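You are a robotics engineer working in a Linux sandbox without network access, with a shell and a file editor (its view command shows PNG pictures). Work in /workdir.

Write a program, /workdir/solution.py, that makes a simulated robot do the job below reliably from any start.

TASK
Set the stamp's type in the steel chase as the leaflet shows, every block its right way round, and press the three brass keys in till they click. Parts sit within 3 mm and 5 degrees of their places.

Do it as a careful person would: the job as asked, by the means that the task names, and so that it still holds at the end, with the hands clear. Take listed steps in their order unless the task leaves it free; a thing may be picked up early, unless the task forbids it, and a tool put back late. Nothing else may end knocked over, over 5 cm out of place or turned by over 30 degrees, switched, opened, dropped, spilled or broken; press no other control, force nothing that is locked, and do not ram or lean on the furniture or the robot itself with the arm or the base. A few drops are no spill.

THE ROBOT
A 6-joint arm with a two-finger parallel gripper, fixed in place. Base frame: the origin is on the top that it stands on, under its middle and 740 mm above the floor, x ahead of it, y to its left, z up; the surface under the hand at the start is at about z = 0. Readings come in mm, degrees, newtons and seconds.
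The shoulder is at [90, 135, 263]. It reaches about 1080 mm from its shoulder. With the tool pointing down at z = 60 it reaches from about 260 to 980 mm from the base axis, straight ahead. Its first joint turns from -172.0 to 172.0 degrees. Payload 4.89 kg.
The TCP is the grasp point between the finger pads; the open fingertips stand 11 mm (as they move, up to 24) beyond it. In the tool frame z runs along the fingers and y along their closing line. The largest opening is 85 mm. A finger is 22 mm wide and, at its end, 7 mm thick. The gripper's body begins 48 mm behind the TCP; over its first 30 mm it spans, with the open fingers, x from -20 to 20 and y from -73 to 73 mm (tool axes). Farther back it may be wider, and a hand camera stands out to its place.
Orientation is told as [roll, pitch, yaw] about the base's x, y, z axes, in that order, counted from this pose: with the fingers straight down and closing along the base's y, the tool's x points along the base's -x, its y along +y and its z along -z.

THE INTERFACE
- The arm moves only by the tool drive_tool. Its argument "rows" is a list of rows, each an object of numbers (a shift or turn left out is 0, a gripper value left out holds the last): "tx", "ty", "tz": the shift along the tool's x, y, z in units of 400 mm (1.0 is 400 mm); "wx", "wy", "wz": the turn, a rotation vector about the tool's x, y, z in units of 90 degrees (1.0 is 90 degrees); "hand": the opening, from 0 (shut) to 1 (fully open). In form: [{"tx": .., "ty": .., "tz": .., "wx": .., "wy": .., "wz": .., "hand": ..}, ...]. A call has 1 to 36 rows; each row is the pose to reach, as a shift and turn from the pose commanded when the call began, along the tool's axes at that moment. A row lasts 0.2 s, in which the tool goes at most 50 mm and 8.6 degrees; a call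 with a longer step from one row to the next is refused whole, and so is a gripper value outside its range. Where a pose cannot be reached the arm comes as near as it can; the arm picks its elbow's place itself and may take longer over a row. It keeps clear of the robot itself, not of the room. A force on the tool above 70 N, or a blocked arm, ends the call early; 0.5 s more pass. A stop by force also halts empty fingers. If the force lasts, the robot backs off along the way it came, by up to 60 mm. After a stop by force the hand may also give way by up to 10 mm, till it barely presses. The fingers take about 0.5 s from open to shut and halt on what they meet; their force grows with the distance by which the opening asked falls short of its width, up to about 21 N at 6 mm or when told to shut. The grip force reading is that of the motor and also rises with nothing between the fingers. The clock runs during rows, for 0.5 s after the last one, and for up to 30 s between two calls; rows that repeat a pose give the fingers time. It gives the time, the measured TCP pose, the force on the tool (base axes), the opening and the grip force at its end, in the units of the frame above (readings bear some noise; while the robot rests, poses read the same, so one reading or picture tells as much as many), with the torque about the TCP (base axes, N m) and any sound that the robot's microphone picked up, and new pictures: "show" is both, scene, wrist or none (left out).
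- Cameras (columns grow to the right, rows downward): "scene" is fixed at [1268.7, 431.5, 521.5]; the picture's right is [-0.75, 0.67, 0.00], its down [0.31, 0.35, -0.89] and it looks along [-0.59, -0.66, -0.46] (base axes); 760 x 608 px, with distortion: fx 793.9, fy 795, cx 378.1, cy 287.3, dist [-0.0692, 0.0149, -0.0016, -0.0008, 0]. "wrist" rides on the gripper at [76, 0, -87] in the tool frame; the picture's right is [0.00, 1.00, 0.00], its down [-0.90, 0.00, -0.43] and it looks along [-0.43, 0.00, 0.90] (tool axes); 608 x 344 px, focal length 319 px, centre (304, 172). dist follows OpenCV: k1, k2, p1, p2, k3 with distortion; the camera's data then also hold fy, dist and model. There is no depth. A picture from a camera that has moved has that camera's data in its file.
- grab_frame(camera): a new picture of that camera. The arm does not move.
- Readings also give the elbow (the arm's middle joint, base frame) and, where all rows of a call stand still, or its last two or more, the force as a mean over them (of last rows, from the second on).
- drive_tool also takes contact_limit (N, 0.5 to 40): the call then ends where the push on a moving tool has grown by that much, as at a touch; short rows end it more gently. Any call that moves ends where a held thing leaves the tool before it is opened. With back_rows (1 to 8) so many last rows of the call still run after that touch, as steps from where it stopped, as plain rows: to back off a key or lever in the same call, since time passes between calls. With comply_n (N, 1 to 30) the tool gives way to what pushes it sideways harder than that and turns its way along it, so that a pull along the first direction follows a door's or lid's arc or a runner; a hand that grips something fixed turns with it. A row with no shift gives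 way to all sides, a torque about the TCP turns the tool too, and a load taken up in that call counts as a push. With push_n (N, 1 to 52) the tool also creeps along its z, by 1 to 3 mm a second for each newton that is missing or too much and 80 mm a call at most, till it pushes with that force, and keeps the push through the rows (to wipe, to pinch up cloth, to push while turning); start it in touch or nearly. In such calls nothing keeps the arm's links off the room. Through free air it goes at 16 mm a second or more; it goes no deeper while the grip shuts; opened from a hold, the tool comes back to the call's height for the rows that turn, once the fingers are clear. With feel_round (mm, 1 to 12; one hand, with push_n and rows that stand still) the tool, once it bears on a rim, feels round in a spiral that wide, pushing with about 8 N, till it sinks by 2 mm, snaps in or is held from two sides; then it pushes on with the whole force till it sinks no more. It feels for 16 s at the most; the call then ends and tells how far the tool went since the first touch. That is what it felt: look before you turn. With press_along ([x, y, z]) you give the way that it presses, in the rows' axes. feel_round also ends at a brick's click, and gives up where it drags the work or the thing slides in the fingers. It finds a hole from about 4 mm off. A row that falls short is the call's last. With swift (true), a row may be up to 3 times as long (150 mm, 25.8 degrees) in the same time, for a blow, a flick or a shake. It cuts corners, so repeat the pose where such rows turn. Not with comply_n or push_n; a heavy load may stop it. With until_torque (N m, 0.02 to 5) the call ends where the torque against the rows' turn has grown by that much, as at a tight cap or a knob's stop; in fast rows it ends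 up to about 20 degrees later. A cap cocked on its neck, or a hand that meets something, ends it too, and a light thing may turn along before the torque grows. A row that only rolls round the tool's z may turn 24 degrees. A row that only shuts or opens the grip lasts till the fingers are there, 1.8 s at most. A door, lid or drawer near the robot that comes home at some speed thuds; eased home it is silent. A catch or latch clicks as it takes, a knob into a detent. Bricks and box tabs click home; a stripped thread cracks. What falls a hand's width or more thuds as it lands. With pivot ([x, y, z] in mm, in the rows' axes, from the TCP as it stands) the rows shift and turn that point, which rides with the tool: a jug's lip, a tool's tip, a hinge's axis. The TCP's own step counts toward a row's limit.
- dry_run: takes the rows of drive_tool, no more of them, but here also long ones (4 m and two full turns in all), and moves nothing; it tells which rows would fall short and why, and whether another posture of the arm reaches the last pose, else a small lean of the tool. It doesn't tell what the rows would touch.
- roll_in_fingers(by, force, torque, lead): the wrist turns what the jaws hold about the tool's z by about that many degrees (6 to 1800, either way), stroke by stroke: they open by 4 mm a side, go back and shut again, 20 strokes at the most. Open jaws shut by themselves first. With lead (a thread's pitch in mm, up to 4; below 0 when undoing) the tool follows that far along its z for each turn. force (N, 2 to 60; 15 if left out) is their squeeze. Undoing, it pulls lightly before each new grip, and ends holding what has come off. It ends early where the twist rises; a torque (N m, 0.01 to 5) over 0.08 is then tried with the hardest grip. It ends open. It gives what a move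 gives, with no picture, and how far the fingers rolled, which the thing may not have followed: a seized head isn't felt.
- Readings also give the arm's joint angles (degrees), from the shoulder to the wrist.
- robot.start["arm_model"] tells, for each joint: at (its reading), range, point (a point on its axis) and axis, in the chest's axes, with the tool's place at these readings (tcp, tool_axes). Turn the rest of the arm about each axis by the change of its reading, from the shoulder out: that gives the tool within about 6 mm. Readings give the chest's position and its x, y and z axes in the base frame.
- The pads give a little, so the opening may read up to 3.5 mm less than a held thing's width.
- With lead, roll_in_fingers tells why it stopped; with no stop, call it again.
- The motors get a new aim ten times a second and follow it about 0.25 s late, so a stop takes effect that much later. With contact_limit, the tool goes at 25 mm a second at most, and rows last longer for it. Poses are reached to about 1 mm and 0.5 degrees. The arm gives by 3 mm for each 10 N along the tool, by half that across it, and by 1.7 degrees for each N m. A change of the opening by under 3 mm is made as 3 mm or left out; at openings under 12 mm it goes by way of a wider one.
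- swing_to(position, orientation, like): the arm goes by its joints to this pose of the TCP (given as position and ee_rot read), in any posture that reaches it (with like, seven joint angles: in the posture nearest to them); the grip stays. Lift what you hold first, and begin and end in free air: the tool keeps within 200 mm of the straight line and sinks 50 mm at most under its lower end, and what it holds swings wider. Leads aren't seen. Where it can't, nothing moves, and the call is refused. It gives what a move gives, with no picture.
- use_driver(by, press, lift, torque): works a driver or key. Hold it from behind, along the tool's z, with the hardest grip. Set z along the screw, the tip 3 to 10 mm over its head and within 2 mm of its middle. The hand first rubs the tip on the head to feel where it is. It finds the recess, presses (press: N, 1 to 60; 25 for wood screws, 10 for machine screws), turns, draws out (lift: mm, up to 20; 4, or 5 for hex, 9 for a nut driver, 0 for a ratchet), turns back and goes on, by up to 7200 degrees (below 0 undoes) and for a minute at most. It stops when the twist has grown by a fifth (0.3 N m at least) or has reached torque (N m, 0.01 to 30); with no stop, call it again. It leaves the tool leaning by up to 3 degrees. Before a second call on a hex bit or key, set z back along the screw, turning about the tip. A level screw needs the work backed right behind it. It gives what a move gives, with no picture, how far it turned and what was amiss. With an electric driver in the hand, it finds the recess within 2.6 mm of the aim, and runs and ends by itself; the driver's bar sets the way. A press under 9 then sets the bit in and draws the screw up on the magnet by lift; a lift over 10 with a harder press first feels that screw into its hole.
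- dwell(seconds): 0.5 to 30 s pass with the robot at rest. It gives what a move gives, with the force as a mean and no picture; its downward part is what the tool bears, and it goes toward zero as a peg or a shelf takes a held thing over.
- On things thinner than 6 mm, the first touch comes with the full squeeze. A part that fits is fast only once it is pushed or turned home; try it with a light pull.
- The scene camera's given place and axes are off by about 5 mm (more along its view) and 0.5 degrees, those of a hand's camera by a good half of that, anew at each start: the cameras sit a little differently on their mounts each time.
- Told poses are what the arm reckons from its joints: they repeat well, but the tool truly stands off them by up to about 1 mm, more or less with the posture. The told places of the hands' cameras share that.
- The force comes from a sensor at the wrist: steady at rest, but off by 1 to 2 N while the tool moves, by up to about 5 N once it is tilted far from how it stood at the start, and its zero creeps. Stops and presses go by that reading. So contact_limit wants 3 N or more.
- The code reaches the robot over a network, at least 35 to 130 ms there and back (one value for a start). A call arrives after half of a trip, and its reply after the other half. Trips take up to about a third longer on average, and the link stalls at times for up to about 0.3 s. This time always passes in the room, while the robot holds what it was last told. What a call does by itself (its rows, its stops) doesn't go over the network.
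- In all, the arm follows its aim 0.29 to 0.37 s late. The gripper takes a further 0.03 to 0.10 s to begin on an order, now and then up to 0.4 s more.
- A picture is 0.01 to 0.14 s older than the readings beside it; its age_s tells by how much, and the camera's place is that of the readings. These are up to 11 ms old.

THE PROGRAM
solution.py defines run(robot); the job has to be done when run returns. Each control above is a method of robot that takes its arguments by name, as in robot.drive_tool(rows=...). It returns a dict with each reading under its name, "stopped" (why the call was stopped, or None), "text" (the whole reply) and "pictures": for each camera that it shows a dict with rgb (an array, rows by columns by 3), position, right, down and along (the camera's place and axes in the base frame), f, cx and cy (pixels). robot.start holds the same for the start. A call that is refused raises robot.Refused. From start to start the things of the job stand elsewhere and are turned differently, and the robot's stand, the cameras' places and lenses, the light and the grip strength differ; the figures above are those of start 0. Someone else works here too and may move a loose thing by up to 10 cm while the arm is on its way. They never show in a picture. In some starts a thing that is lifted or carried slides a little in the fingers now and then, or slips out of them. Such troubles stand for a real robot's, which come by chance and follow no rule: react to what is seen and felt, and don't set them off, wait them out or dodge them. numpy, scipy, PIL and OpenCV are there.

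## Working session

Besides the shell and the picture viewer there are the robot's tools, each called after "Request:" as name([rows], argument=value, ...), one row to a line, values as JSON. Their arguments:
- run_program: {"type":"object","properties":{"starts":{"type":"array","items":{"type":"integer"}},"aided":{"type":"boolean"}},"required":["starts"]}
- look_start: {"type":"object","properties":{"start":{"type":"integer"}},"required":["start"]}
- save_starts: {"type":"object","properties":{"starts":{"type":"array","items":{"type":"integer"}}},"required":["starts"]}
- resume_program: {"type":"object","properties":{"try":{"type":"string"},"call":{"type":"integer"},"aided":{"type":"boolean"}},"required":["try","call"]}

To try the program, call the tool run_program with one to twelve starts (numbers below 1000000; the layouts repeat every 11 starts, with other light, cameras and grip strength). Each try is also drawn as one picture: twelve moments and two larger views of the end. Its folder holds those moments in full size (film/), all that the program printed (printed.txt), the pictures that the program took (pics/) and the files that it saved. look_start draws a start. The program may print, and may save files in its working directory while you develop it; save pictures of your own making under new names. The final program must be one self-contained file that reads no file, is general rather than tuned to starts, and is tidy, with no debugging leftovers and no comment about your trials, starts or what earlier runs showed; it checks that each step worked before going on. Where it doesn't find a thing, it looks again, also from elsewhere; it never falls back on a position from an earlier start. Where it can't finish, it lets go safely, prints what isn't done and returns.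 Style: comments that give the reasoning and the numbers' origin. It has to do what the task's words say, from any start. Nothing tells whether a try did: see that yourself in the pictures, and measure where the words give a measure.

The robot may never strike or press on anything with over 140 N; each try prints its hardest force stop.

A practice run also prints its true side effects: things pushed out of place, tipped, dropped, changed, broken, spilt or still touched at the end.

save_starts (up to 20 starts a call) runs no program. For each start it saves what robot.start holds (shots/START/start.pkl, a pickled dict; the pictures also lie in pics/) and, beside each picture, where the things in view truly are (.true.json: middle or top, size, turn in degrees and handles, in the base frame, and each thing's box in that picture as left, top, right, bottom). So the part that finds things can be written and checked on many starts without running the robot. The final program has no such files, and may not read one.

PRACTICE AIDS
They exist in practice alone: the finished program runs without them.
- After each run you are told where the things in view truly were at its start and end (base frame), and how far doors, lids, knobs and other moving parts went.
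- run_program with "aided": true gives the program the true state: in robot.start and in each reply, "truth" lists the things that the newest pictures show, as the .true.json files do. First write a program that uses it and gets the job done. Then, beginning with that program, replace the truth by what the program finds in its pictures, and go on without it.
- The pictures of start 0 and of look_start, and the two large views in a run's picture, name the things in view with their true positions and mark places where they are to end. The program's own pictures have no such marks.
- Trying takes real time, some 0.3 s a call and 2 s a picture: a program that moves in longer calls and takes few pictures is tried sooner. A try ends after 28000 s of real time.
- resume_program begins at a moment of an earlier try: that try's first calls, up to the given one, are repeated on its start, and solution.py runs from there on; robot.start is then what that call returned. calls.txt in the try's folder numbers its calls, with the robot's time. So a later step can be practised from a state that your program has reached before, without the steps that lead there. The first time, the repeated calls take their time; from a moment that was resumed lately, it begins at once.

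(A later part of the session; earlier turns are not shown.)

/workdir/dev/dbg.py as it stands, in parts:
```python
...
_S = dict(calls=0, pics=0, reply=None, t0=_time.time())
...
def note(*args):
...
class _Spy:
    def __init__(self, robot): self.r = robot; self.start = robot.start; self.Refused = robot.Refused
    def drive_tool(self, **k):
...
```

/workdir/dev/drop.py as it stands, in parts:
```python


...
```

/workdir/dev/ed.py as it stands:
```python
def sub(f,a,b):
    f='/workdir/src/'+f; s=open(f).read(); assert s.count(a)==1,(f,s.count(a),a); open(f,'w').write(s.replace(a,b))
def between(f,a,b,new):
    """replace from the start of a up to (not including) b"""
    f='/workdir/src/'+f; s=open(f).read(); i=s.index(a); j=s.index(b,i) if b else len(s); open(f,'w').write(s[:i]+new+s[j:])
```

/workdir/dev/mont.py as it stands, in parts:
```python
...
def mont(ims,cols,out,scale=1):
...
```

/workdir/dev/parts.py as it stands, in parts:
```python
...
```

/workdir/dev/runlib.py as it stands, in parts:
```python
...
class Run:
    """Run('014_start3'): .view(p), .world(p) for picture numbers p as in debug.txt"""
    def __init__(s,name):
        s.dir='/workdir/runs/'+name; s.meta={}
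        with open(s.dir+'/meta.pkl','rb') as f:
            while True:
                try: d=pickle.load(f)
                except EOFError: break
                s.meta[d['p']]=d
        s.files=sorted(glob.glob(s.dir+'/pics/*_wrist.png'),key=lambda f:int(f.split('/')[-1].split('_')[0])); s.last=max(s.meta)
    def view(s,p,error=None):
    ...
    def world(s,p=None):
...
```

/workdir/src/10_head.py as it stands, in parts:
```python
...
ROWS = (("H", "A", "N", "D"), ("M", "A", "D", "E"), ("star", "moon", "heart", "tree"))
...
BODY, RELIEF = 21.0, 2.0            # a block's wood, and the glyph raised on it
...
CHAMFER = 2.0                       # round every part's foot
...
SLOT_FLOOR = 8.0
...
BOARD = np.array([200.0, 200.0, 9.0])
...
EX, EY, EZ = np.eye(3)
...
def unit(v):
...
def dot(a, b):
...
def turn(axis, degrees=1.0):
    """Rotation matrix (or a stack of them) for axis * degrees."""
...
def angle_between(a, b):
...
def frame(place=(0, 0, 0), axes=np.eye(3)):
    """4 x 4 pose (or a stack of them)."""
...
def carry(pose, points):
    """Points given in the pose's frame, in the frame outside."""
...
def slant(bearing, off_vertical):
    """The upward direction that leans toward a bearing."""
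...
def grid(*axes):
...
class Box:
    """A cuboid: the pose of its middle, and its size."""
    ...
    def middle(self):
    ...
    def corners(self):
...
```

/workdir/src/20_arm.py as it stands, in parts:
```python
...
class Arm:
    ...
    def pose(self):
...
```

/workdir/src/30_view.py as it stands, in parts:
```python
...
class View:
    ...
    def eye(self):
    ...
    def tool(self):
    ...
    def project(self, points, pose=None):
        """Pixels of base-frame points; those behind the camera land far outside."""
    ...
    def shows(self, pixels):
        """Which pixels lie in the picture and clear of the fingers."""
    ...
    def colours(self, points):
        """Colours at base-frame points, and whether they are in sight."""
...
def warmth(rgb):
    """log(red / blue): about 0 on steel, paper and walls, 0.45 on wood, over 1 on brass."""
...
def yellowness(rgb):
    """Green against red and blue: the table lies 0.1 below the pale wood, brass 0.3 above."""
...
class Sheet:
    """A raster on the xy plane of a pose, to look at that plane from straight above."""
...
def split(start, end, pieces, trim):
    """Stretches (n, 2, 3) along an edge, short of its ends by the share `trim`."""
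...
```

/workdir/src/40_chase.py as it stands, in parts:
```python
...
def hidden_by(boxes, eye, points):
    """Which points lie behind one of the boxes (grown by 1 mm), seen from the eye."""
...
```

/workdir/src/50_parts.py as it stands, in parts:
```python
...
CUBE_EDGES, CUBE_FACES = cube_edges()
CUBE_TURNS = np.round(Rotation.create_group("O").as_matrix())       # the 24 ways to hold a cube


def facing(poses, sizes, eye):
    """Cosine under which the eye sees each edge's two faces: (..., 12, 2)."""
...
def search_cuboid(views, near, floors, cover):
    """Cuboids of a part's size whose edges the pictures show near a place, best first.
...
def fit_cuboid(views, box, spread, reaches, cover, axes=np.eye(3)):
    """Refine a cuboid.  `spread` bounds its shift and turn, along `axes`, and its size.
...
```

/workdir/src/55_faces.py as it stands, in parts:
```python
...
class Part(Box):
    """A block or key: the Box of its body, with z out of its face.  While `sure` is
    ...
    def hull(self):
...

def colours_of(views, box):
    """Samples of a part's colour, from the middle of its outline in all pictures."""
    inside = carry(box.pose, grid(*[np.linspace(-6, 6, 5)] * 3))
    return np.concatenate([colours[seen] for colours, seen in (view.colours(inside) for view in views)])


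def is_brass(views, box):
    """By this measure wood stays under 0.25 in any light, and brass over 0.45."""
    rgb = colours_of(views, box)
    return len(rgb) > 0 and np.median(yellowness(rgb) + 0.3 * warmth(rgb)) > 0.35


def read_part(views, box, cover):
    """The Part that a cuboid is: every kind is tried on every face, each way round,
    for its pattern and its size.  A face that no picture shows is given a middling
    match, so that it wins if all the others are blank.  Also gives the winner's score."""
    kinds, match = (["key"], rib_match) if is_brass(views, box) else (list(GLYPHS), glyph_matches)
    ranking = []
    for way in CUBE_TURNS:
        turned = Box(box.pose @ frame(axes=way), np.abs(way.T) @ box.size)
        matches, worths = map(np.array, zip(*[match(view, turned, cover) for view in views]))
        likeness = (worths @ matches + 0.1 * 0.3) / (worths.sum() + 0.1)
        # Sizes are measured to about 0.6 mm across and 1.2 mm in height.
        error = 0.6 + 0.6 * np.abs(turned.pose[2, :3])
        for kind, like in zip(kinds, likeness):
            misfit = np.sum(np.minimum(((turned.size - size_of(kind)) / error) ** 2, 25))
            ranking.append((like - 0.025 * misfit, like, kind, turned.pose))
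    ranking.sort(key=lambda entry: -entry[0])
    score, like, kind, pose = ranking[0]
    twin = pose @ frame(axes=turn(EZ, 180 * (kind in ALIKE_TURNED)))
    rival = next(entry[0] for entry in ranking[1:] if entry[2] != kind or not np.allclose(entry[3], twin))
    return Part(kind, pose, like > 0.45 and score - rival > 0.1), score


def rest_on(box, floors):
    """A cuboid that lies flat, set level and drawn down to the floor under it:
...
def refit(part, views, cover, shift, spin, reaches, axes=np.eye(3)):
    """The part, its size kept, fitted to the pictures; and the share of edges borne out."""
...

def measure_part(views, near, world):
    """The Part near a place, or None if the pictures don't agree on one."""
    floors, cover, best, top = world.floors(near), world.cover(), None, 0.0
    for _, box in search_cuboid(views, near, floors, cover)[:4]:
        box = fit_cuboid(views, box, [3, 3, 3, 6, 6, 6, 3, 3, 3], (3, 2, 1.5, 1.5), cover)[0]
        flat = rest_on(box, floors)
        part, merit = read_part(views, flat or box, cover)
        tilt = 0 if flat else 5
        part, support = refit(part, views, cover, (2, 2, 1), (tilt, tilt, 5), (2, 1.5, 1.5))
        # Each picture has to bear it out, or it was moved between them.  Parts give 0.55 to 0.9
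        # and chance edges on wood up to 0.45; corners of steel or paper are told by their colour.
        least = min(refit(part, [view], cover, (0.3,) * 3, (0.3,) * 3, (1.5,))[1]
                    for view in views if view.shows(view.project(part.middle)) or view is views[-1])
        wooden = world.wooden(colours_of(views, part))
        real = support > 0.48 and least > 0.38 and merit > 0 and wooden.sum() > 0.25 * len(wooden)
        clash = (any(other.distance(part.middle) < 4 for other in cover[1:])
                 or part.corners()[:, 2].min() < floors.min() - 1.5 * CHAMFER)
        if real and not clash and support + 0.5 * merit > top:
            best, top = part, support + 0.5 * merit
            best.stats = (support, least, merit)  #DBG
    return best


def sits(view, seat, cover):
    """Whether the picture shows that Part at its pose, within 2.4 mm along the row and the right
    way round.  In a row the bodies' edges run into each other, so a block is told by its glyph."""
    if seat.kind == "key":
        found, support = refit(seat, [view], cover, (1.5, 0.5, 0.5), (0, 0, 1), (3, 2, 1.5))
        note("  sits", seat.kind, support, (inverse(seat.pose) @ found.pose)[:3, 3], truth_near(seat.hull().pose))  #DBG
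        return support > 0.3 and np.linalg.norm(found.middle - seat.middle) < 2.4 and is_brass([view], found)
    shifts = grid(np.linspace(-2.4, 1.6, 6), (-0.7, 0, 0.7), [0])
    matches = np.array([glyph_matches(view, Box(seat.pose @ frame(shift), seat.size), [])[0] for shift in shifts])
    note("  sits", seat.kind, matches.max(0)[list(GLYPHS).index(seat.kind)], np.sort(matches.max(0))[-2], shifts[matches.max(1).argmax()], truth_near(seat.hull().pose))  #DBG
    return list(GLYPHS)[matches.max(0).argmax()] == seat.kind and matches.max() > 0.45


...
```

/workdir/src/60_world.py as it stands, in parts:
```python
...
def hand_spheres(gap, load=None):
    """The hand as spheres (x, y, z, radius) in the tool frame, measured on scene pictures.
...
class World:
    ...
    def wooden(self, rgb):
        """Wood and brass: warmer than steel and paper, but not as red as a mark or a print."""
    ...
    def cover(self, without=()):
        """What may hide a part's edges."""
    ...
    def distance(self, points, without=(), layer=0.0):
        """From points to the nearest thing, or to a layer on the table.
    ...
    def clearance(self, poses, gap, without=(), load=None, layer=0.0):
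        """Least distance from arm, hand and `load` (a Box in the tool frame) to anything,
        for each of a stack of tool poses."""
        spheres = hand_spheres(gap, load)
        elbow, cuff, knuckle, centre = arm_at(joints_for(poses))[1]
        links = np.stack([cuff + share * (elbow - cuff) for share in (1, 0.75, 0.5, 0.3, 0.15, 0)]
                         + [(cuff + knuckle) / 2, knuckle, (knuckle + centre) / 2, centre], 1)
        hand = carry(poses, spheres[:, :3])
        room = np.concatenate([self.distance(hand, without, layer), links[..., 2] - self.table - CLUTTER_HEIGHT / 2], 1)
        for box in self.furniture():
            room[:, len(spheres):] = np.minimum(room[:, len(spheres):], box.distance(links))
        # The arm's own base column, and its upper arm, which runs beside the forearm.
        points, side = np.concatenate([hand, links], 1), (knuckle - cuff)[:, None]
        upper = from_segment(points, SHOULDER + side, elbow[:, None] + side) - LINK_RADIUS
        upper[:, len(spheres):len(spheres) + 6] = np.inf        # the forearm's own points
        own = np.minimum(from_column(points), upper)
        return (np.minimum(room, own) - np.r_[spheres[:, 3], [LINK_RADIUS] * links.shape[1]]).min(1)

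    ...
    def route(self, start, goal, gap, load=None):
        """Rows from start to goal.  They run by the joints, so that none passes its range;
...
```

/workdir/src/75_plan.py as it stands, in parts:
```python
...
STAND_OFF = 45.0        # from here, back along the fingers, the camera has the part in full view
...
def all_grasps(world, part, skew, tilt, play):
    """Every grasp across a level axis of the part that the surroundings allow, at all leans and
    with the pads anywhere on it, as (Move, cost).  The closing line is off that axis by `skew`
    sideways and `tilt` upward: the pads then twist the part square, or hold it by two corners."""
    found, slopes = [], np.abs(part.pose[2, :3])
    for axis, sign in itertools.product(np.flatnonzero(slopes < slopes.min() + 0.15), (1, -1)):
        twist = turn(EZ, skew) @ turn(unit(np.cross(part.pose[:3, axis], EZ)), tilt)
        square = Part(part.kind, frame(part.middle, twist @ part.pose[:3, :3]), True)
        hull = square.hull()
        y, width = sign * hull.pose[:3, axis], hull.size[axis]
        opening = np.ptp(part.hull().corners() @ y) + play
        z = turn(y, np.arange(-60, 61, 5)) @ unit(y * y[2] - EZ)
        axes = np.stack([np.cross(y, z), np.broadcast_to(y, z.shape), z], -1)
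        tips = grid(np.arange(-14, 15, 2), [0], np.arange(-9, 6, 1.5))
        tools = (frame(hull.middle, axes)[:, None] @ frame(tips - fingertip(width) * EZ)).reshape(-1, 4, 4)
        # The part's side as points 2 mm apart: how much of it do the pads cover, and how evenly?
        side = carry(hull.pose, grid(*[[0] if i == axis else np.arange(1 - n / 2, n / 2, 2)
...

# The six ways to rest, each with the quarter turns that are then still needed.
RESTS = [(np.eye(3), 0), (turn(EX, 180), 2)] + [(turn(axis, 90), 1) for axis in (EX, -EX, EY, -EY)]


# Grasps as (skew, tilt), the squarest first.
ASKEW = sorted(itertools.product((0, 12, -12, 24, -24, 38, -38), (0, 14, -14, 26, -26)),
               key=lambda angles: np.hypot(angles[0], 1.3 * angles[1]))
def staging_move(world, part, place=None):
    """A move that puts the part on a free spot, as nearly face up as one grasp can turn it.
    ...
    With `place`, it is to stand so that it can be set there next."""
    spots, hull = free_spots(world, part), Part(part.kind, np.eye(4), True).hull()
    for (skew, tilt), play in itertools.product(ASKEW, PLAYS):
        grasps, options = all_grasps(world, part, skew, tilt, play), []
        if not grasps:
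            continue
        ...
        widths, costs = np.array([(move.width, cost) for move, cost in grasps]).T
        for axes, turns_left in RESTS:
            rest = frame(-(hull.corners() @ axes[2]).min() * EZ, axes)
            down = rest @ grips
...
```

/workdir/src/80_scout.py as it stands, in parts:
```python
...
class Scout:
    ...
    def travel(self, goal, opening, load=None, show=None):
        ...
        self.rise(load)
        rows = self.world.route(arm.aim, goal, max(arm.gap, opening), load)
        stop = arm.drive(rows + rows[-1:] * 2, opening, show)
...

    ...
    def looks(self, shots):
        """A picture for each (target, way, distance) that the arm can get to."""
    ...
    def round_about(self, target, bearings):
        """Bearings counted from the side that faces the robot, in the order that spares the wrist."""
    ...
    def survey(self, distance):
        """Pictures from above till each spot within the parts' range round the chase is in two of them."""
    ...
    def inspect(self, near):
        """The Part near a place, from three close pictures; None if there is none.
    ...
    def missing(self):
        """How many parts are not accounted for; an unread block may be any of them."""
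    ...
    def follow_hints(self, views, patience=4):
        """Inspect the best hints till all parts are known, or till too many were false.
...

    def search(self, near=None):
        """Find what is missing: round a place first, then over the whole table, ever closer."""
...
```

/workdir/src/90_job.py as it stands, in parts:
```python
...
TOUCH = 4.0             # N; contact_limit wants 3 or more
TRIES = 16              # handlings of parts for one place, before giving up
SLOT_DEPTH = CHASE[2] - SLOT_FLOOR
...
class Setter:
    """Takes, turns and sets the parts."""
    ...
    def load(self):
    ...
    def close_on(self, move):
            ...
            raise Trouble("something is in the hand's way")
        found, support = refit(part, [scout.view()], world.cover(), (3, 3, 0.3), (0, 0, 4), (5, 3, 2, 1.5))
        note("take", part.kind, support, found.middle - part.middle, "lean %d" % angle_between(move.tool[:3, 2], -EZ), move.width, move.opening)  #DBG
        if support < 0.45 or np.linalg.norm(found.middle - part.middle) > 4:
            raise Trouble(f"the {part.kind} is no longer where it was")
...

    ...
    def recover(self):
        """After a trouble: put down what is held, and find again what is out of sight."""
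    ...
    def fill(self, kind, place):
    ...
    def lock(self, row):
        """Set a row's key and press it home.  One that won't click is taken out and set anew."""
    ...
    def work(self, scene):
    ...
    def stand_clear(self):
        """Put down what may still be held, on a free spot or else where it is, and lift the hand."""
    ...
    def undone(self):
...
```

```bash
cd /workdir && cat > /tmp/g2.py <<'E'
exec(open('/workdir/dev/runlib.py').read())
def blankness(views, part, world):
    spots = np.insert(grid(*[np.linspace(-0.33, 0.33, 5)] * 2), 2, 0.5, axis=1)
    counts = []
    for way in [axes for axes,_ in RESTS]:
        points, normal = carry(part.pose, spots @ way.T * part.size), part.pose[:3, :3] @ way[:, 2]
        good = total = 0
        for view in views:
            rgb, seen = view.colours(points)
            seen &= (unit(view.eye - points) @ normal > 0.25) & ~hidden_by(world.cover(), view.eye, points)
            good, total = good + np.sum(world.wooden(rgb) & seen), total + seen.sum()
        counts.append((total - good, total))
    counts = np.array(sorted(counts)[:-1]).sum(0)
    return 1 - (counts[0]+0.5) / (counts[1] + 1)
D=sum([pickle.load(open('/tmp/gates_%s.pkl'%k,'rb')) for k in 'cd'],[])
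R={}; last=None
for d in D:
    if (d['name'],d['p'])!=last:
        if d['name'] not in R: R={d['name']:Run(d['name'])}
        r=R[d['name']]; w=r.world(d['ps'][-1]); views=[r.view(q) for q in d['ps']]; last=(d['name'],d['p'])
    part=Part(d['kind'],d['pose'],True)
    d['blank']=blankness(views,part,w); d['near']=min([o.distance(part.middle) for o in w.cover()[1:]]+[99]); d['mean']=(d['s0']+d['support'])/2
    d['n']=len(d.pop('ps')); d.pop('pose')
pickle.dump(D,open('/tmp/gates_e.pkl','wb'))
E
python3 /tmp/g2.py; cat > /tmp/g.py <<'E'
import pickle,numpy as np,itertools
D=pickle.load(open('/tmp/gates_e.pkl','rb'))
G={}
for d in D: G.setdefault((d['name'],d['p']),[]).append(d)
true=[max([d for d in g if d['err']<3.5],key=lambda d:d['support']+.5*d['merit']) for g in G.values() if any(d['err']<3.5 for d in g)]
false=[d for d in D if d['err']>7 and d['support']>.42 and d['least']>.33]
print(len(true),len(false))
for k in ('s','mean','support','least','merit','blank','near'):
    print(k,'true',np.round(np.percentile([d[k] for d in true],(0,0.5,2,5,50)),2),'false',np.round(np.percentile([d[k] for d in false],(50,90,95,99,100)),2))
f=lambda d:' '.join('%s=%s'%(k,round(float(d[k]),2) if isinstance(d[k],(float,np.floating)) else d[k]) for k in 'name p n z onchase s s0 support least merit blank near err flat'.split())
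print('lowest blank');[print('  ',f(d)) for d in sorted(true,key=lambda d:d['blank'])[:4]]
print('lowest mean');[print('  ',f(d)) for d in sorted(true,key=lambda d:d['mean'])[:4]]
print('false');[print('  ',f(d)) for d in sorted([d for d in false if d['blank']>.6],key=lambda d:-d['mean'])[:7]]
E
python3 /tmp/g.py
```

```text
174 27
s true [0.28 1.76 2.31 2.64 3.69] false [1.43 2.2  2.23 2.28 2.3 ]
mean true [0.35 0.51 0.63 0.68 0.8 ] false [0.46 0.49 0.51 0.6  0.64]
support true [0.29 0.46 0.58 0.67 0.81] false [0.45 0.51 0.53 0.65 0.69]
least true [0.06 0.39 0.55 0.65 0.81] false [0.41 0.48 0.5  0.58 0.6 ]
merit true [0.17 0.21 0.26 0.29 0.72] false [0.16 0.26 0.26 0.28 0.29]
blank true [0.92 0.93 0.96 0.99 1.  ] false [0.51 0.99 1.   1.   1.  ]
near true [15.14 15.19 21.89 31.82 99.  ] false [16.64 99.   99.   99.   99.  ]
lowest blank
   name=019_start5 p=28 n=3 z=9.82 onchase=False s=3.94 s0=0.66 support=0.71 least=0.75 merit=0.63 blank=0.92 near=95.56 err=1.24 flat=True
   name=021_start15 p=118 n=3 z=22.53 onchase=True s=4.19 s0=0.86 support=0.84 least=0.78 merit=0.79 blank=0.93 near=85.09 err=0.84 flat=False
   name=020_start10 p=212 n=3 z=7.54 onchase=False s=3.89 s0=0.79 support=0.83 least=0.83 merit=0.59 blank=0.94 near=99 err=0.58 flat=True
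   name=021_start13 p=134 n=3 z=29.08 onchase=True s=4.56 s0=0.85 support=0.83 least=0.81 merit=0.77 blank=0.96 near=32.28 err=1.05 flat=True
lowest mean
   name=018_start6 p=56 n=3 z=20.74 onchase=False s=0.28 s0=0.4 support=0.29 least=0.06 merit=0.22 blank=1.0 near=55.22 err=3.12 flat=True
   name=021_start15 p=75 n=3 z=10.26 onchase=False s=2.23 s0=0.59 support=0.49 least=0.44 merit=0.22 blank=0.99 near=15.2 err=2.43 flat=True
   name=018_start7 p=91 n=3 z=9.58 onchase=False s=3.64 s0=0.67 support=0.53 least=0.53 merit=0.25 blank=1.0 near=99 err=1.58 flat=True
   name=019_start5 p=37 n=3 z=18.93 onchase=False s=3.19 s0=0.68 support=0.56 least=0.63 merit=0.72 blank=1.0 near=75.36 err=1.27 flat=True
false
   name=021_start13 p=276 n=3 z=0.82 onchase=False s=0.95 s0=0.46 support=0.54 least=0.42 merit=0.14 blank=0.99 near=99 err=284.96 flat=False
   name=021_start15 p=159 n=3 z=41.18 onchase=True s=2.15 s0=0.51 support=0.44 least=0.33 merit=0.03 blank=0.64 near=10.58 err=20.32 flat=True
   name=021_start13 p=220 n=3 z=43.17 onchase=True s=2.09 s0=0.49 support=0.43 least=0.4 merit=0.16 blank=0.64 near=12.19 err=22.2 flat=True
   name=021_start15 p=78 n=3 z=12.21 onchase=False s=1.3 s0=0.45 support=0.46 least=0.38 merit=0.09 blank=1.0 near=13.0 err=24.36 flat=False
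   name=021_start15 p=264 n=3 z=13.84 onchase=False s=0.69 s0=0.42 support=0.45 least=0.36 merit=0.26 blank=0.99 near=4.36 err=20.36 flat=False
   name=021_start15 p=264 n=3 z=0.84 onchase=False s=0.62 s0=0.39 support=0.45 least=0.35 merit=0.2 blank=1.0 near=27.11 err=43.51 flat=False
   name=021_start15 p=217 n=3 z=13.41 onchase=False s=0.82 s0=0.38 support=0.46 least=0.39 merit=0.22 blank=0.99 near=3.89 err=19.77 flat=False
```

```bash
cd /workdir && python3 - <<'E'
exec(open('dev/ed.py').read())
between('55_faces.py','def colours_of','def read_part','''def is_brass(views, box):
    """By this measure wood stays under 0.25 in any light, and brass over 0.45."""
    inside = carry(box.pose, grid(*[np.linspace(-6, 6, 5)] * 3))
    rgb = np.concatenate([colours[seen] for colours, seen in (view.colours(inside) for view in views)])
    return len(rgb) > 0 and np.median(yellowness(rgb) + 0.3 * warmth(rgb)) > 0.35


def is_plain(views, box, world):
    """Whether all faces but one show bare wood or brass.  Nine tenths of a part's do; a cuboid
    that is pieced together from other things' edges shows steel or print on a third or more."""
    spots, counts = grid(*[np.linspace(-0.33, 0.33, 5)] * 2, [0.5]), np.zeros((6, 2))
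    for count, (axes, _), view in ((c, r, v) for c, r in zip(counts, RESTS) for v in views):
        points = carry(box.pose, spots @ axes.T * box.size)
        rgb, seen = view.colours(points)
        seen &= unit(view.eye - points) @ box.pose[:3, :3] @ axes[:, 2] > 0.25
        seen &= ~hidden_by(world.cover(), view.eye, points)
        count += np.sum(seen & ~world.wooden(rgb)), seen.sum()
    other, total = counts.sum(0) - counts[np.argmax(counts[:, 0])]
    return other < 0.2 * total


''')
between('55_faces.py','def is_plain','def read_part','''def is_plain(views, box, world):
    """Whether all faces but one show bare wood or brass.  Nine tenths of a part's do; a cuboid
    that is pieced together from other things' edges shows steel or print on a third or more."""
    spots = grid(*[np.linspace(-0.33, 0.33, 5)] * 2, [0.5])
    points = carry(box.pose, spots @ np.swapaxes(FACE_TURNS, 1, 2) * box.size)
    normals = FACE_TURNS[:, None, :, 2] @ box.pose[:3, :3].T
    other = shown = 0
    for view in views:
        rgb, seen = view.colours(points)
        seen &= (dot(unit(view.eye - points), normals) > 0.25) & ~hidden_by(world.cover(), view.eye, points)
        other, shown = other + np.sum(seen & ~world.wooden(rgb), 1), shown + seen.sum(1)
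    backs = np.argsort(other)[:-1]
    return other[backs].sum() < 0.2 * shown[backs].sum()


''')
between('55_faces.py','def measure_part','def sits','''def measure_part(views, near, world):
    """The Part near a place, or None if the pictures don't agree on one."""
    floors, cover, best, top = world.floors(near), world.cover(), None, 0.0
    for _, box in search_cuboid(views, near, floors, cover)[:4]:
        box, as_cuboid = fit_cuboid(views, box, [3, 3, 3, 6, 6, 6, 3, 3, 3], (3, 2, 1.5, 1.5), cover)
        flat = rest_on(box, floors)
        part, merit = read_part(views, flat or box, cover)
        tilt = 0 if flat else 5
        part, support = refit(part, views, cover, (2, 2, 1), (tilt, tilt, 5), (2, 1.5, 1.5))
        # Parts have 0.55 to 0.9 of their edges borne out, chance edges up to 0.5.
        # And each picture has to show it, or it was moved between them.
        least = min(refit(part, [view], cover, (0.3,) * 3, (0.3,) * 3, (1.5,))[1]
                    for view in views if view.shows(view.project(part.middle)) or view is views[-1])
        real = (as_cuboid + support) / 2 > 0.53 and least > 0.4 and merit > 0 and is_plain(views, part, world)
        # No face lies closer than 8 mm to a part's middle.
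        clash = (any(other.distance(part.middle) < 6.5 for other in cover[1:])
                 or part.corners()[:, 2].min() < floors.min() - 1.5 * CHAMFER)
        if real and not clash and support + 0.5 * merit > top:
            best, top = part, support + 0.5 * merit
            best.stats = (support, least, merit)  #DBG
    return best


''')
sub('50_parts.py','''# the 24 ways to hold a cube
''','''# the 24 ways to hold a cube
# Six of them that bring each face on top: none, a half turn, and the four quarter turns.
FACE_TURNS = turn([EX, EX, EX, -EX, EY, -EY], (0, 180, 90, 90, 90, 90))
''')
sub('75_plan.py','''# The six ways to rest, each with the quarter turns that are then still needed.
RESTS = [(np.eye(3), 0), (turn(EX, 180), 2)] + [(turn(axis, 90), 1) for axis in (EX, -EX, EY, -EY)]


''','')
sub('75_plan.py','''        for axes, turns_left in RESTS:
''','''        for axes in FACE_TURNS:
            turns_left = angle_between(axes[:, 2], EZ) / 90
''')
between('80_scout.py','    def search(self',None,'''    def comb_chase(self, bearings):
        """A part that has dropped onto the rows leaves no hint among their edges,
        so every spot of the chase is tried for one."""
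        world = self.world
        top = carry(world.chase, (SLOT_FLOOR + BODY) * EZ)
        views = self.looks([(top, slant(b, 30), 215) for b in self.round_about(top, bearings)])
        for spot in carry(world.chase, grid(*[(-17, 17, -51, 51)] * 2, [BODY])):
            part = measure_part(views, spot, world) if self.missing() and len(views) > 1 else None
            note("  comb", spot, part and (part.kind, part.sure, part.middle, part.stats))  #DBG
            if part:
                self.inspect(part.middle)

    def search(self, near=None):
        """Find what is missing: round a place first, then on the chase and over the whole table, ever closer."""
        if near is not None and self.missing():
            near = np.array([*near[:2], self.world.table])
            self.follow_hints(self.looks([(near, slant(b, 20), 300) for b in self.round_about(near, (-90, 90))]), 3)
        for bearings, distance in (((-120, 0, 120), 400), ((-135, -45, 45, 135), 280)):
            if self.missing():
                self.comb_chase(bearings)
            if self.missing():
                self.follow_hints(self.survey(distance), 8)


''')
E
cat > dev/mkresume.py <<'E'
# mkresume.py RUN PICTURE [extra.py] -> dev/resume_gen.py (+ builds): go on from a snapshot of RUN's world, as after a trouble
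import sys,pickle,base64,zlib,os
exec(open('/workdir/dev/runlib.py').read())
r=Run(sys.argv[1]); p=int(sys.argv[2]); d=dict(r.meta[p]); w=r.world(p)
d['room']=(w.sheet.pose,w.room.astype(np.float16)); d['truth']=None
blob=base64.b64encode(zlib.compress(pickle.dumps(d))).decode()
open('/workdir/dev/resume_gen.py','w').write('''

import base64, zlib
def _work(self, scene):
    d = _pickle.loads(zlib.decompress(base64.b64decode("%s")))
    w = self.world; w.chase = d["chase"]; w.leaflet = Box(*d["leaflet"]); w.boards = [Box(b, BOARD) for b in d["boards"]]
    w.parts = [Part(*x) for x in d["parts"]]; w.placed = {k: Part(*x) for k, x in d["placed"].items()}; w.wood_limits = d["limits"]
    w.sheet = Sheet(d["room"][0], 660, 480, 3.0); w.room = d["room"][1].astype(np.float32); self.scout.mount.error = d["error"]
    self.last_seen = self.arm.pose[:3, 3]
    self.recover()
    for row, kinds in enumerate(ROWS):
        for index, kind in enumerate(kinds):
            if (row, index) not in w.placed: self.fill(kind, (row, index))
    for row in range(len(ROWS)):
        if (row, 4) not in w.placed: self.lock(row)
Setter.work = _work
def _run(robot):
    setter = Setter(robot)
    try: setter.work(None)
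    except Trouble as t: print("Stopped", t)
    setter.stand_clear(); print(setter.undone())
''' % blob + (open(sys.argv[3]).read() if sys.argv[3:] else ''))
os.system('/workdir/dev/build.sh /workdir/dev/resume_gen.py')
E
sed -i 's/^TRIES = 16 /TRIES = 16 /' src/90_job.py
cat >> dev/drop.py <<'E'
_step = Setter.next_step
def _step2(self, kind, place):
    try: return _step(self, kind, place)
    except Trouble as t:
        if "not in sight" in str(t):
            _S["blind"] = _S.get("blind", 0) + 1
            if _S["blind"] > 1: raise SystemExit("blind")
        raise
Setter.next_step = _step2
E
python3 dev/mkresume.py 021_start15 174 dev/drop.py
```

```text
2071 solution.py
```

Request:
resume_program(try="021_start15", call=377, aided=true)

```text
start 15: the program ran to its end; ended at 2082 s after 180 calls; force stops 0; side effects: none; picture: runs/022_start15/film.png
truly, at the start (base frame, mm): letter h block middle [806.0, -81.0, 12.0], turned -103.0 degrees; letter a block middle [1014.0, 8.0, 21.0], turned -145.0 degrees; letter n block middle [951.0, -125.0, 21.0], turned -10.0 degrees; letter d block middle [868.0, 11.0, 21.0], turned 175.0 degrees; letter m block middle [996.0, -53.0, 21.0], turned -88.0 degrees; letter a block middle [709.0, -123.0, 12.0], turned -54.0 degrees; letter d block middle [932.0, 11.0, 21.0], turned 6.0 degrees; letter e block middle [1021.0, -187.0, 12.0], turned 152.0 degrees; star block middle [512.0, -53.0, 21.0], turned 174.0 degrees; moon block middle [662.0, -126.0, 12.0], turned -91.0 degrees; heart block middle [459.0, -130.0, 21.0], turned 7.0 degrees; tree block middle [602.0, -129.0, 21.0], turned 113.0 degrees; brass key middle [633.0, 11.0, 8.0], turned 75.0 degrees; brass key middle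 [544.0, 90.0, 8.0], turned 55.0 degrees; brass key middle [400.0, -1.0, 12.0], turned -172.0 degrees; ornament board middle [512.0, -53.0, 5.0], turned 180.0 degrees
truly, at the end (base frame, mm): letter h block middle [683.0, -67.0, 20.0], turned 0.0 degrees; letter a block middle [708.0, -23.0, 20.0], turned 180.0 degrees; letter n block middle [726.0, -67.0, 20.0], turned 0.0 degrees; letter d block middle [745.0, -67.0, 20.0], turned -180.0 degrees; letter m block middle [685.0, -23.0, 20.0], turned 180.0 degrees; letter a block middle [704.0, -67.0, 20.0], turned 180.0 degrees; letter d block middle [729.0, -23.0, 20.0], turned 179.0 degrees; letter e block middle [747.0, -23.0, 20.0], turned 179.0 degrees; star block middle [684.0, 21.0, 20.0], turned 180.0 degrees; moon block middle [704.0, 21.0, 20.0], turned 180.0 degrees; heart block middle [725.0, 21.0, 24.0], turned -179.0 degrees; tree block middle [602.0, -129.0, 21.0], turned 113.0 degrees; brass key middle [633.0, 10.0, 8.0], turned 77.0 degrees; brass key middle [544.0, 90.0, 8.0], turned 55.0 degrees; brass key middle [400.0, -1.0, 12.0], turned -172.0 degrees; steel chase middle [722.0, -23.0, 10.0], turned 180.0 degrees
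Row 3, star: the star is not square in the fingers.
Row 3, heart: the part slipped out.
Row 3, heart: test drop.
Row 3, heart: it can't be grasped.
Row 3, heart: it can't be grasped.
Row 3, heart: it can't be grasped.
Row 3, heart: it can't be grasped.
Row 3, heart: it can't be grasped.
Row 3, heart: it can't be grasped.
Row 3, heart: it can't be grasped.
Row 3, heart: it can't be grasped.
Row 3, heart: it can't be grasped.
Row 3, heart: it can't be grasped.
Row 3, heart: it can't be grasped.
Row 3, heart: it can't be grasped.
Row 3, heart: it can't be grasped.
Stopped the heart could not be set
['key in row 1', 'key in row 2', 'heart in row 3', 'tree in row 3', 'key in row 3', 'the click of row 1', 'the click of row 2', 'the click of row 3']
```

```bash
cd /workdir; grep -v "  chase\|  held\|  down\|  slid\|staged True\|comb.*None" runs/022_start15/debug.txt | cut -c1-150 | awk '/be grasped/{n++} n<2' | head -50
```

```text
c3 p3 648s inspect [660.9 -98.   26.3] None 3
c8 p8 663s inspect [ 829.9 -142.4   16.3] None 3
c11 p11 673s inspect [419.8  31.4  16.3] None 3
c14 p14 683s inspect [619.8 -10.5  16.3] None 3
c17 p17 699s   comb [738.8 -73.4  20.8] (star False [722.2 -67.8  42.3] (0.83 0.84 0.26))
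c21 p21 719s inspect [722.2 -67.8  26.3] (star True [722.1 -67.5  42.3] -0.00 (0.79 0.79 0.48)) 4
c21 p21 734s stage star skew 0 0 up -0.00 1.00 [661.8 169.2  10.1]
c22 p22 746s take star 0.50 [ 0.2 -0.8 -0. ] lean 40 24.00 34.00
c27 p22 751s TROUBLE star the star is not square in the fingers
c30 p25 760s inspect [722.3 -68.4  26.3] None 3
c40 p33 798s inspect [ 739.9 -196.4   11.8] (H False [ 746.8 -201.5   10.7] -1.00 (0.61 0.51 0.26)) 6
c40 p33 802s stage H skew 0 0 up -1.00 0.00 [661.8 169.2  11.6]
c42 p34 808s take H 0.70 [ 0.4  0.2 -0. ] lean 39 21.00 31.00
c58 p40 856s inspect [662.8 170.1  11.8] (star False [661.5 169.9  11.4] -0.00 (0.76 0.73 0.30)) 6
c58 p40 856s staged H True
c58 p40 869s stage star skew 0 0 up -0.00 1.00 [661.8 169.2  10.1]
c60 p41 879s take star 0.98 [-0.5 -0.4 -0.1] lean 45 23.00 33.00
c73 p44 904s inspect [662.3 169.8  11.8] (star True [662.5 170.2  10.3] 1.00 (0.82 0.81 0.65)) 3
c73 p44 904s staged star True
c74 p45 906s take star 0.91 [-0.1  0.3  0.1] lean 0 24.00 34.00
c89 p47 926s   sits star 0.83 0.36 [0. 0. 0.] ((star block [-0.5  0.1  0.6] 0 0))
c90 p48 928s take moon 0.93 [-0.1 -0.1  0. ] lean 0 24.00 34.00
c102 p50 947s   sits moon 0.83 0.26 [-0.8  0.   0. ] ((moon block [-1.3 -0.   0.9] 0 0))
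c104 p51 950s take heart 0.85 [ 0.2 -0.1  0. ] lean 0 24.00 34.00
c109 p51 957s    STOP stopped in row 12: the held thing left the tool; the commanded pose is now the measured one
c109 p51 957s TROUBLE heart the part slipped out
c112 p54 966s inspect [ 586.8 -100.6   20.6] (heart True [569.1 -92.   19. ] 0.00 (0.81 0.79 0.78)) 3
c112 p54 975s stage heart skew 0 0 up 0.00 1.00 [661.8 169.2  10.1]
c115 p55 985s take heart 0.90 [-0.1 -0.3 -0.1] lean 45 24.00 34.00
c127 p58 1007s inspect [660.9 169.7  11.6] (heart True [660.7 169.2  10.1] 1.00 (0.90 0.90 0.78)) 3
c127 p58 1007s staged heart True
c129 p59 1012s take heart 0.88 [-0.   0.2  0.1] lean 0 24.00 34.00
c134 p59 1019s TEST DROP heart [ -4.3 -25.8  59.9]
c136 p59 1021s TROUBLE heart test drop
c139 p62 1029s inspect [696.8 -24.2  26.1] None 3
c144 p67 1041s inspect [735.7  19.   26.1] (heart True [725.1  20.1  22.7] 0.68 (0.87 0.78 0.83)) 3
c144 p67 1086s staged heart False
c144 p67 1132s staged heart False
c144 p67 1132s TROUBLE heart it can't be grasped
c147 p70 1151s inspect [725.1  20.1  26.1] (heart True [725.   20.1  22.7] 0.68 (0.86 0.81 0.83)) 3
c147 p70 1196s staged heart False
c147 p70 1244s staged heart False
```

```bash
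cd /workdir && ls runs/022_start15/pics | head -4; cat > /tmp/v.py <<'E'
exec(open('/workdir/dev/runlib.py').read())
r=Run('022_start15')
n=len(r.files)-r.last-1; print(n); r.files=r.files[n:] if n>=0 else [None]*-n+r.files
mont([r.files[p] for p in (20,22,23,65,66,67)],3,'/workdir/v/a.png',0.8)
for p in (21,22,23,25): print(p,r.meta[p]['gap'],[(t['centre'],t['yaw'],t['tilt']) for t in r.meta[p]['truth'] if 'star' in t['name']], r.view(p).tool[:3].round(2).tolist() if p==22 else '')
E
python3 /tmp/v.py; sed -n '20,30p' runs/022_start15/calls.txt
```

```text
431_wrist.json
431_wrist.png
432_wrist.json
432_wrist.png
-1
21 85.1 [([723.0, -68.0, 43.0], -166.0, 90)] 
22 33.6 [([746.0, -201.0, 12.0], -18.0, 90)] [[-0.77, 0.02, -0.64, 766.69], [0.01, 1.0, 0.01, -68.47], [0.64, 0.0, -0.77, 95.0]]
23 85.1 [([746.0, -201.0, 12.0], -18.0, 90)] 
25 85.1 [([746.0, -201.0, 12.0], -18.0, 90)] 
20 67.8 s drive_tool
21 72.2 s drive_tool
22 76.7 s drive_tool
23 79.2 s drive_tool
24 83.6 s drive_tool
25 88.0 s drive_tool
26 91.0 s drive_tool
27 95.6 s drive_tool
28 100.2 s drive_tool
29 103.2 s drive_tool
30 107.2 s drive_tool
```

View /workdir/v/a.png

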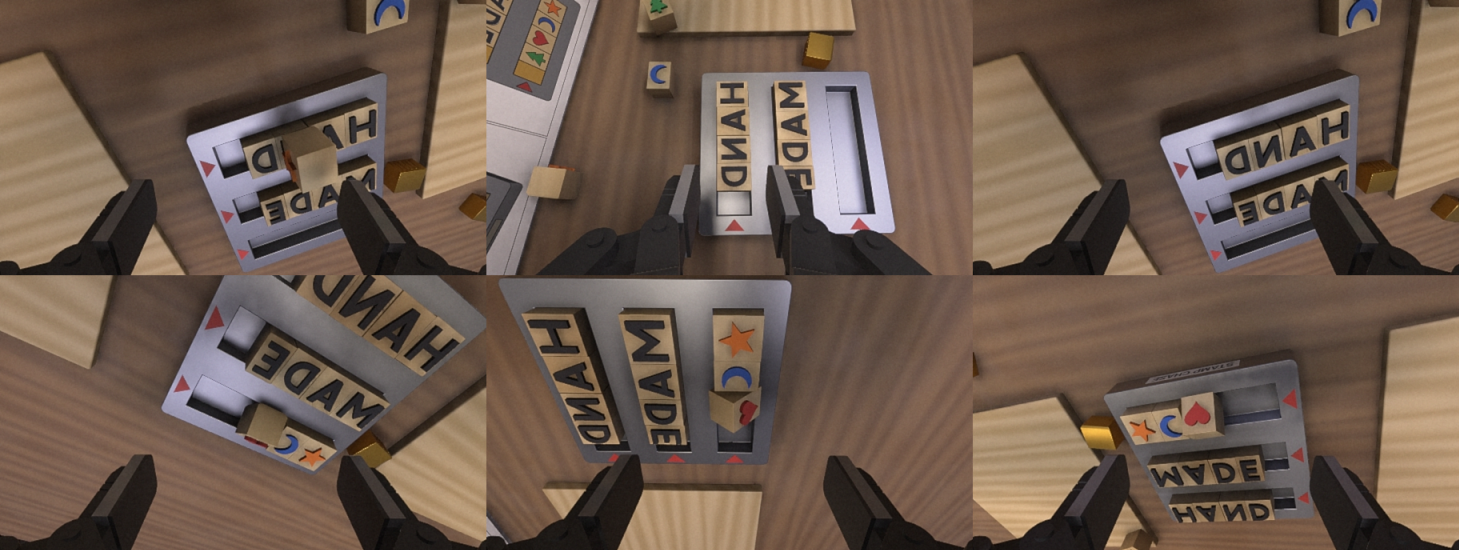

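```bash
cd /workdir && cat > /tmp/v.py <<'E'
exec(open('/workdir/dev/runlib.py').read())
r=Run('022_start15'); r.files=[None]+r.files
w=r.world(22); a,b=r.view(21).tool,r.view(22).tool
star=[p for p in w.parts if p.kind=='star'][0]; print(star.middle)
rows=np.array(w.route(a,b,85.1))
for T in rows:
    out=[]
    for g in (85,34):
        s=hand_spheres(g); P=carry(T,s[:,:3]); out.append((star.hull().distance(P)-s[:,3]).min())
    print(T[:3,3],np.array(out))
E
python3 /tmp/v.py
```

```text
[722.1 -67.5  42.3]
[716.7 -75.2 106. ] [21.9 18.3]
[719.8 -74.9 106.3] [19.5 18.2]
[722.9 -74.7 106.7] [19.1 18.3]
[725.9 -74.4 107.2] [21.4 18.7]
[728.9 -74.2 107.6] [23.7 19.4]
[731.7 -73.9 108.2] [26.  20.8]
[734.4 -73.6 108.8] [28.6 22.1]
[737.  -73.3 109.4] [32.4 22.5]
[739.6 -73.  110.1] [36.5 23.7]
[742.  -72.7 110.8] [40.4 25.6]
[744.4 -72.3 111.6] [43.9 27.9]
[746.6 -71.9 112.4] [46.8 30.3]
[748.8 -71.6 113.3] [49.3 32.5]
[750.9 -71.2 114.2] [51.6 34.6]
[752.9 -70.8 115.1] [54.  36.7]
[754.8 -70.3 116.1] [56.2 38.6]
[756.6 -69.9 117.1] [58.4 40.5]
[758.3 -69.4 118.2] [60.6 42.4]
[759.9 -68.9 119.3] [62.7 44.3]
[761.5 -68.4 120.5] [64.7 46.2]
[763.  -67.9 121.6] [66.8 48.1]
[766.7 -68.5  95. ] [51.2 29.3]
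```

```bash
cd /workdir && python3 - <<'E'
exec(open('dev/ed.py').read())
sub('60_world.py','''        for each of a stack of tool poses."""
        spheres = hand_spheres(gap, load)
''','''        for each of a stack of tool poses.  `gap` may list several openings."""
        spheres = np.concatenate([hand_spheres(each, load) for each in np.atleast_1d(gap)])
''')
sub('80_scout.py','''goal, max(arm.gap, opening), load)''','''goal, arm.gap if load else (arm.gap, opening), load)''')
sub('55_faces.py','other[backs].sum() < 0.2','other[backs].sum() <= 0.2')
sub('90_job.py','''        found, support = refit(part, [scout.view()], world.cover(), (3, 3, 0.3), (0, 0, 4), (5, 3, 2, 1.5))
''','''        views = [scout.view()]
        found, support = refit(part, views, world.cover(), (3, 3, 0.3), (0, 0, 4), (5, 3, 2, 1.5))
''')
sub('90_job.py','''if support < 0.45 or np.linalg.norm(found.middle - part.middle) > 4:''','''if support < 0.5 or np.linalg.norm(found.middle - part.middle) > 4 or not is_plain(views, found, world):''')
sub('75_plan.py','''    """Every grasp across a level axis of the part that the surroundings allow, at all leans and
    with the pads anywhere on it, as (Move, cost).  The closing line is off that axis by `skew`
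    sideways and `tilt` upward: the pads then twist the part square, or hold it by two corners."""
    found, slopes = [], np.abs(part.pose[2, :3])
    for axis, sign in itertools.product(np.flatnonzero(slopes < slopes.min() + 0.15), (1, -1)):
        twist = turn(EZ, skew) @ turn(unit(np.cross(part.pose[:3, axis], EZ)), tilt)
        square = Part(part.kind, frame(part.middle, twist @ part.pose[:3, :3]), True)
''','''    """Every grasp across an axis of the part that the surroundings allow, at all leans and with
    the pads anywhere on it, as (Move, cost).  The closing line is off that axis by `skew` sideways
    and `tilt` upward: the pads then twist the part square, or hold it by two corners.
    Either the axis or the closing line has to be about level."""
    found, slopes = [], np.abs(part.pose[2, :3])
    for axis, sign in itertools.product(np.flatnonzero(slopes < 0.85), (1, -1)):
        twist = turn(EZ, skew) @ turn(unit(np.cross(part.pose[:3, axis], EZ)), tilt)
        square = Part(part.kind, frame(part.middle, twist @ part.pose[:3, :3]), True)
        if slopes[axis] > slopes.min() + 0.15 and abs(square.pose[2, axis]) > 0.15:
            continue
''')
sub('75_plan.py','(0, 14, -14, 26, -26)','(0, 14, -14, 26, -26, 40, -40)')
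E
cat > /tmp/v.py <<'E'
exec(open('/workdir/dev/runlib.py').read())
def note(*a): print(*a)
r=Run('022_start15'); w=r.world(68)
p=Part('heart',[x for x in r.meta[71]['parts'] if x[0]=='heart'][0][1],True) if 0 else None
for q in range(68,75):
    w=r.world(q); c=[x for x in w.parts if x.kind=='heart']; print(q,len(c))
w=r.world(67); p=measure_part([r.view(q) for q in (66,67,68)],np.array([735.7,19,26]),w); w.parts.append(p); print(p.kind,p.pose)
t=time.time(); m=staging_move(w,p); print(time.time()-t, m and (m.tool,m.width,m.opening))
# is_plain on all earlier pre-grasp pictures
bad=n=0
for f in sorted(glob.glob('/workdir/runs/0[12][8901]*/debug.txt')):
    r=Run(f.split('/')[-2])
    for l in open(f):
        if ' take ' not in l: continue
        q=int(l.split()[1][1:]); w=r.world(q); v=r.view(q); T=v.tool
        near=carry(T,(0,0,STAND_OFF+20)); part=min(w.parts,key=lambda x:np.linalg.norm(x.middle-near)); w.parts.remove(part)
        found,s=refit(part,[v],w.cover(),(3,3,0.3),(0,0,4),(5,3,2,1.5)); n+=1
        if not is_plain([v],found,w): print(f.split('/')[-2],l.strip()[:80],round(s,2))
print(n)
E
python3 /tmp/v.py
```

```text
68 0
69 0
70 0
71 0
72 0
73 0
74 0Traceback (most recent call last):
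  File "/tmp/v.py", line 7, in <module>
    w=r.world(67); p=measure_part([r.view(q) for q in (66,67,68)],np.array([735.7,19,26]),w); w.parts.append(p); print(p.kind,p.pose)
                                                                                                                       ^^^^^^
AttributeError: 'NoneType' object has no attribute 'kind'
```

```bash
cd /workdir && sed -i "s/^r=Run('022_start15'); w=r.world(68)/r=Run('022_start15'); r.files=[None]+r.files/; s/(66,67,68)/(65,66,67)/; /^p=Part/d; /^for q in range(68/,+1d" /tmp/v.py && sed -i "s/s.last=max(s.meta)/s.last=max(s.meta); s.files=[None]*(s.last+1-len(s.files))+s.files/" dev/runlib.py && sed -i "s/; r.files=\[None\]+r.files//" /tmp/v.py && python3 /tmp/v.py
```

```text
heart [[ -1.    0.   -0.  725.1]
 [ -0.   -0.7   0.7  20.1]
 [ -0.    0.7   0.7  22.7]
 [  0.    0.    0.    1. ]]
stage heart skew 0 -40 up 0.6834976626443274 1.0 [661.8 169.2  10.1]
58.67343521118164 (array([[ -1. ,  -0. ,   0. , 727. ],
       [ -0. ,   1. ,  -0.1,  23.1],
       [  0. ,  -0.1,  -1. ,  47.6],
       [  0. ,   0. ,   0. ,   1. ]]), np.float64(24.0), np.float64(43.23686895644408))Traceback (most recent call last):
  File "/tmp/v.py", line 13, in <module>
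    near=carry(T,(0,0,STAND_OFF+20)); part=min(w.parts,key=lambda x:np.linalg.norm(x.middle-near)); w.parts.remove(part)
                                           ~~~^^^^^^^^^^^^^^^^^^^^^^^^^^^^^^^^^^^^^^^^^^^^^^^^^^^^
ValueError: min() iterable argument is empty
```

```bash
cd /workdir && cat > /tmp/v.py <<'E'
exec(open('/workdir/dev/runlib.py').read())
n=0
for f in sorted(glob.glob('/workdir/runs/0[12][89012]*/debug.txt')):
    if f.split('/')[-2]<'018': continue
    r=Run(f.split('/')[-2])
    for l in open(f):
        if ' take ' not in l: continue
        q=int(l.split()[1][1:]); w=r.world(q); v=r.view(q); T=v.tool
        near=carry(T,(0,0,STAND_OFF+20)); c=[x for x in w.parts if np.linalg.norm(x.middle-near)<25]
        if not c: continue
        part=c[0]; w.parts.remove(part)
        found,s=refit(part,[v],w.cover(),(3,3,0.3),(0,0,4),(5,3,2,1.5)); n+=1
        if not is_plain([v],found,w): print(f.split('/')[-2],l.strip()[:80],round(s,2))
print(n)
E
python3 /tmp/v.py
```

```text
021_start13 c197 p101 482s take M 0.26 [-0.3  2.9  0. ] lean 20 25.00 35.00 0.26
245
```

```bash
cd /workdir && python3 - <<'E'
exec(open('dev/ed.py').read())
sub('90_job.py','''        views = [scout.view()]
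        found, support = refit(part, views, world.cover(), (3, 3, 0.3), (0, 0, 4), (5, 3, 2, 1.5))
''','''        found, support = refit(part, [scout.view()], world.cover(), (3, 3, 0.3), (0, 0, 4), (5, 3, 2, 1.5))
''')
sub('90_job.py','''if support < 0.5 or np.linalg.norm(found.middle - part.middle) > 4 or not is_plain(views, found, world):''','''if support < 0.55 or np.linalg.norm(found.middle - part.middle) > 4:''')
sub('55_faces.py','other[backs].sum() <= 0.2','other[backs].sum() < 0.2')
E
sed -i 's/if "not in sight" in str(t):/if "not in sight" in str(t) or "be grasped" in str(t):/; s/raise SystemExit("blind")/raise _S["Refused"]("blind")/' dev/drop.py
sed -i 's/self.Refused = robot.Refused/self.Refused = _S["Refused"] = robot.Refused/' dev/dbg.py
sed -i 's/except Trouble as t: print("Stopped", t)/except (Trouble, robot.Refused) as t: print("Stopped", t)/' dev/mkresume.py
head -3 runs/022_start15/calls.txt; sed -n '134,140p' runs/022_start15/calls.txt; wc -l runs/022_start15/calls.txt; python3 dev/mkresume.py 022_start15 60 dev/drop.py
```

```text
1 3.5 s drive_tool
2 5.7 s drive_tool
3 8.1 s drive_tool
134 532.5 s drive_tool
135 537.3 s drive_tool
136 541.6 s drive_tool
137 543.1 s drive_tool
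138 544.5 s drive_tool
139 545.8 s drive_tool
140 548.4 s drive_tool
557 runs/022_start15/calls.txt
2074 solution.py
```

Request:
resume_program(try="022_start15", call=513, aided=true)

```text
start 15: the program ran to its end; ended at 3011 s after 326 calls; force stops 0; side effects: none; picture: runs/023_start15/film.png
truly, at the start (base frame, mm): letter h block middle [806.0, -81.0, 12.0], turned -103.0 degrees; letter a block middle [1014.0, 8.0, 21.0], turned -145.0 degrees; letter n block middle [951.0, -125.0, 21.0], turned -10.0 degrees; letter d block middle [868.0, 11.0, 21.0], turned 175.0 degrees; letter m block middle [996.0, -53.0, 21.0], turned -88.0 degrees; letter a block middle [709.0, -123.0, 12.0], turned -54.0 degrees; letter d block middle [932.0, 11.0, 21.0], turned 6.0 degrees; letter e block middle [1021.0, -187.0, 12.0], turned 152.0 degrees; star block middle [512.0, -53.0, 21.0], turned 174.0 degrees; moon block middle [662.0, -126.0, 12.0], turned -91.0 degrees; heart block middle [459.0, -130.0, 21.0], turned 7.0 degrees; tree block middle [602.0, -129.0, 21.0], turned 113.0 degrees; brass key middle [633.0, 11.0, 8.0], turned 75.0 degrees; brass key middle [544.0, 90.0, 8.0], turned 55.0 degrees; brass key middle [400.0, -1.0, 12.0], turned -172.0 degrees; ornament board middle [512.0, -53.0, 5.0], turned 180.0 degrees
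truly, at the end (base frame, mm): letter h block middle [692.0, -70.0, 20.0], turned 1.0 degrees; letter a block middle [710.0, -25.0, 20.0], turned -179.0 degrees; letter n block middle [735.0, -69.0, 20.0], turned 1.0 degrees; letter d block middle [754.0, -68.0, 20.0], turned -178.0 degrees; letter m block middle [686.0, -25.0, 20.0], turned -179.0 degrees; letter a block middle [714.0, -69.0, 20.0], turned -179.0 degrees; letter d block middle [730.0, -24.0, 20.0], turned -179.0 degrees; letter e block middle [748.0, -24.0, 20.0], turned -179.0 degrees; star block middle [683.0, 18.0, 20.0], turned -179.0 degrees; moon block middle [704.0, 19.0, 20.0], turned -179.0 degrees; heart block middle [662.0, 169.0, 12.0], turned -163.0 degrees; tree block middle [602.0, -129.0, 21.0], turned 113.0 degrees; brass key middle [633.0, 10.0, 8.0], turned 77.0 degrees; brass key middle [544.0, 90.0, 8.0], turned 55.0 degrees; brass key middle [400.0, -1.0, 12.0], turned -172.0 degrees; ornament board middle [512.0, -53.0, 5.0], turned -180.0 degrees
Row 3, heart: test drop.
Row 3, heart: test drop.
Row 3, heart: the heart does not go down into its slot.
Row 3, heart: it is not in sight.
Stopped blind
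['key in row 1', 'key in row 2', 'heart in row 3', 'tree in row 3', 'key in row 3', 'the click of row 1', 'the click of row 2', 'the click of row 3']
```

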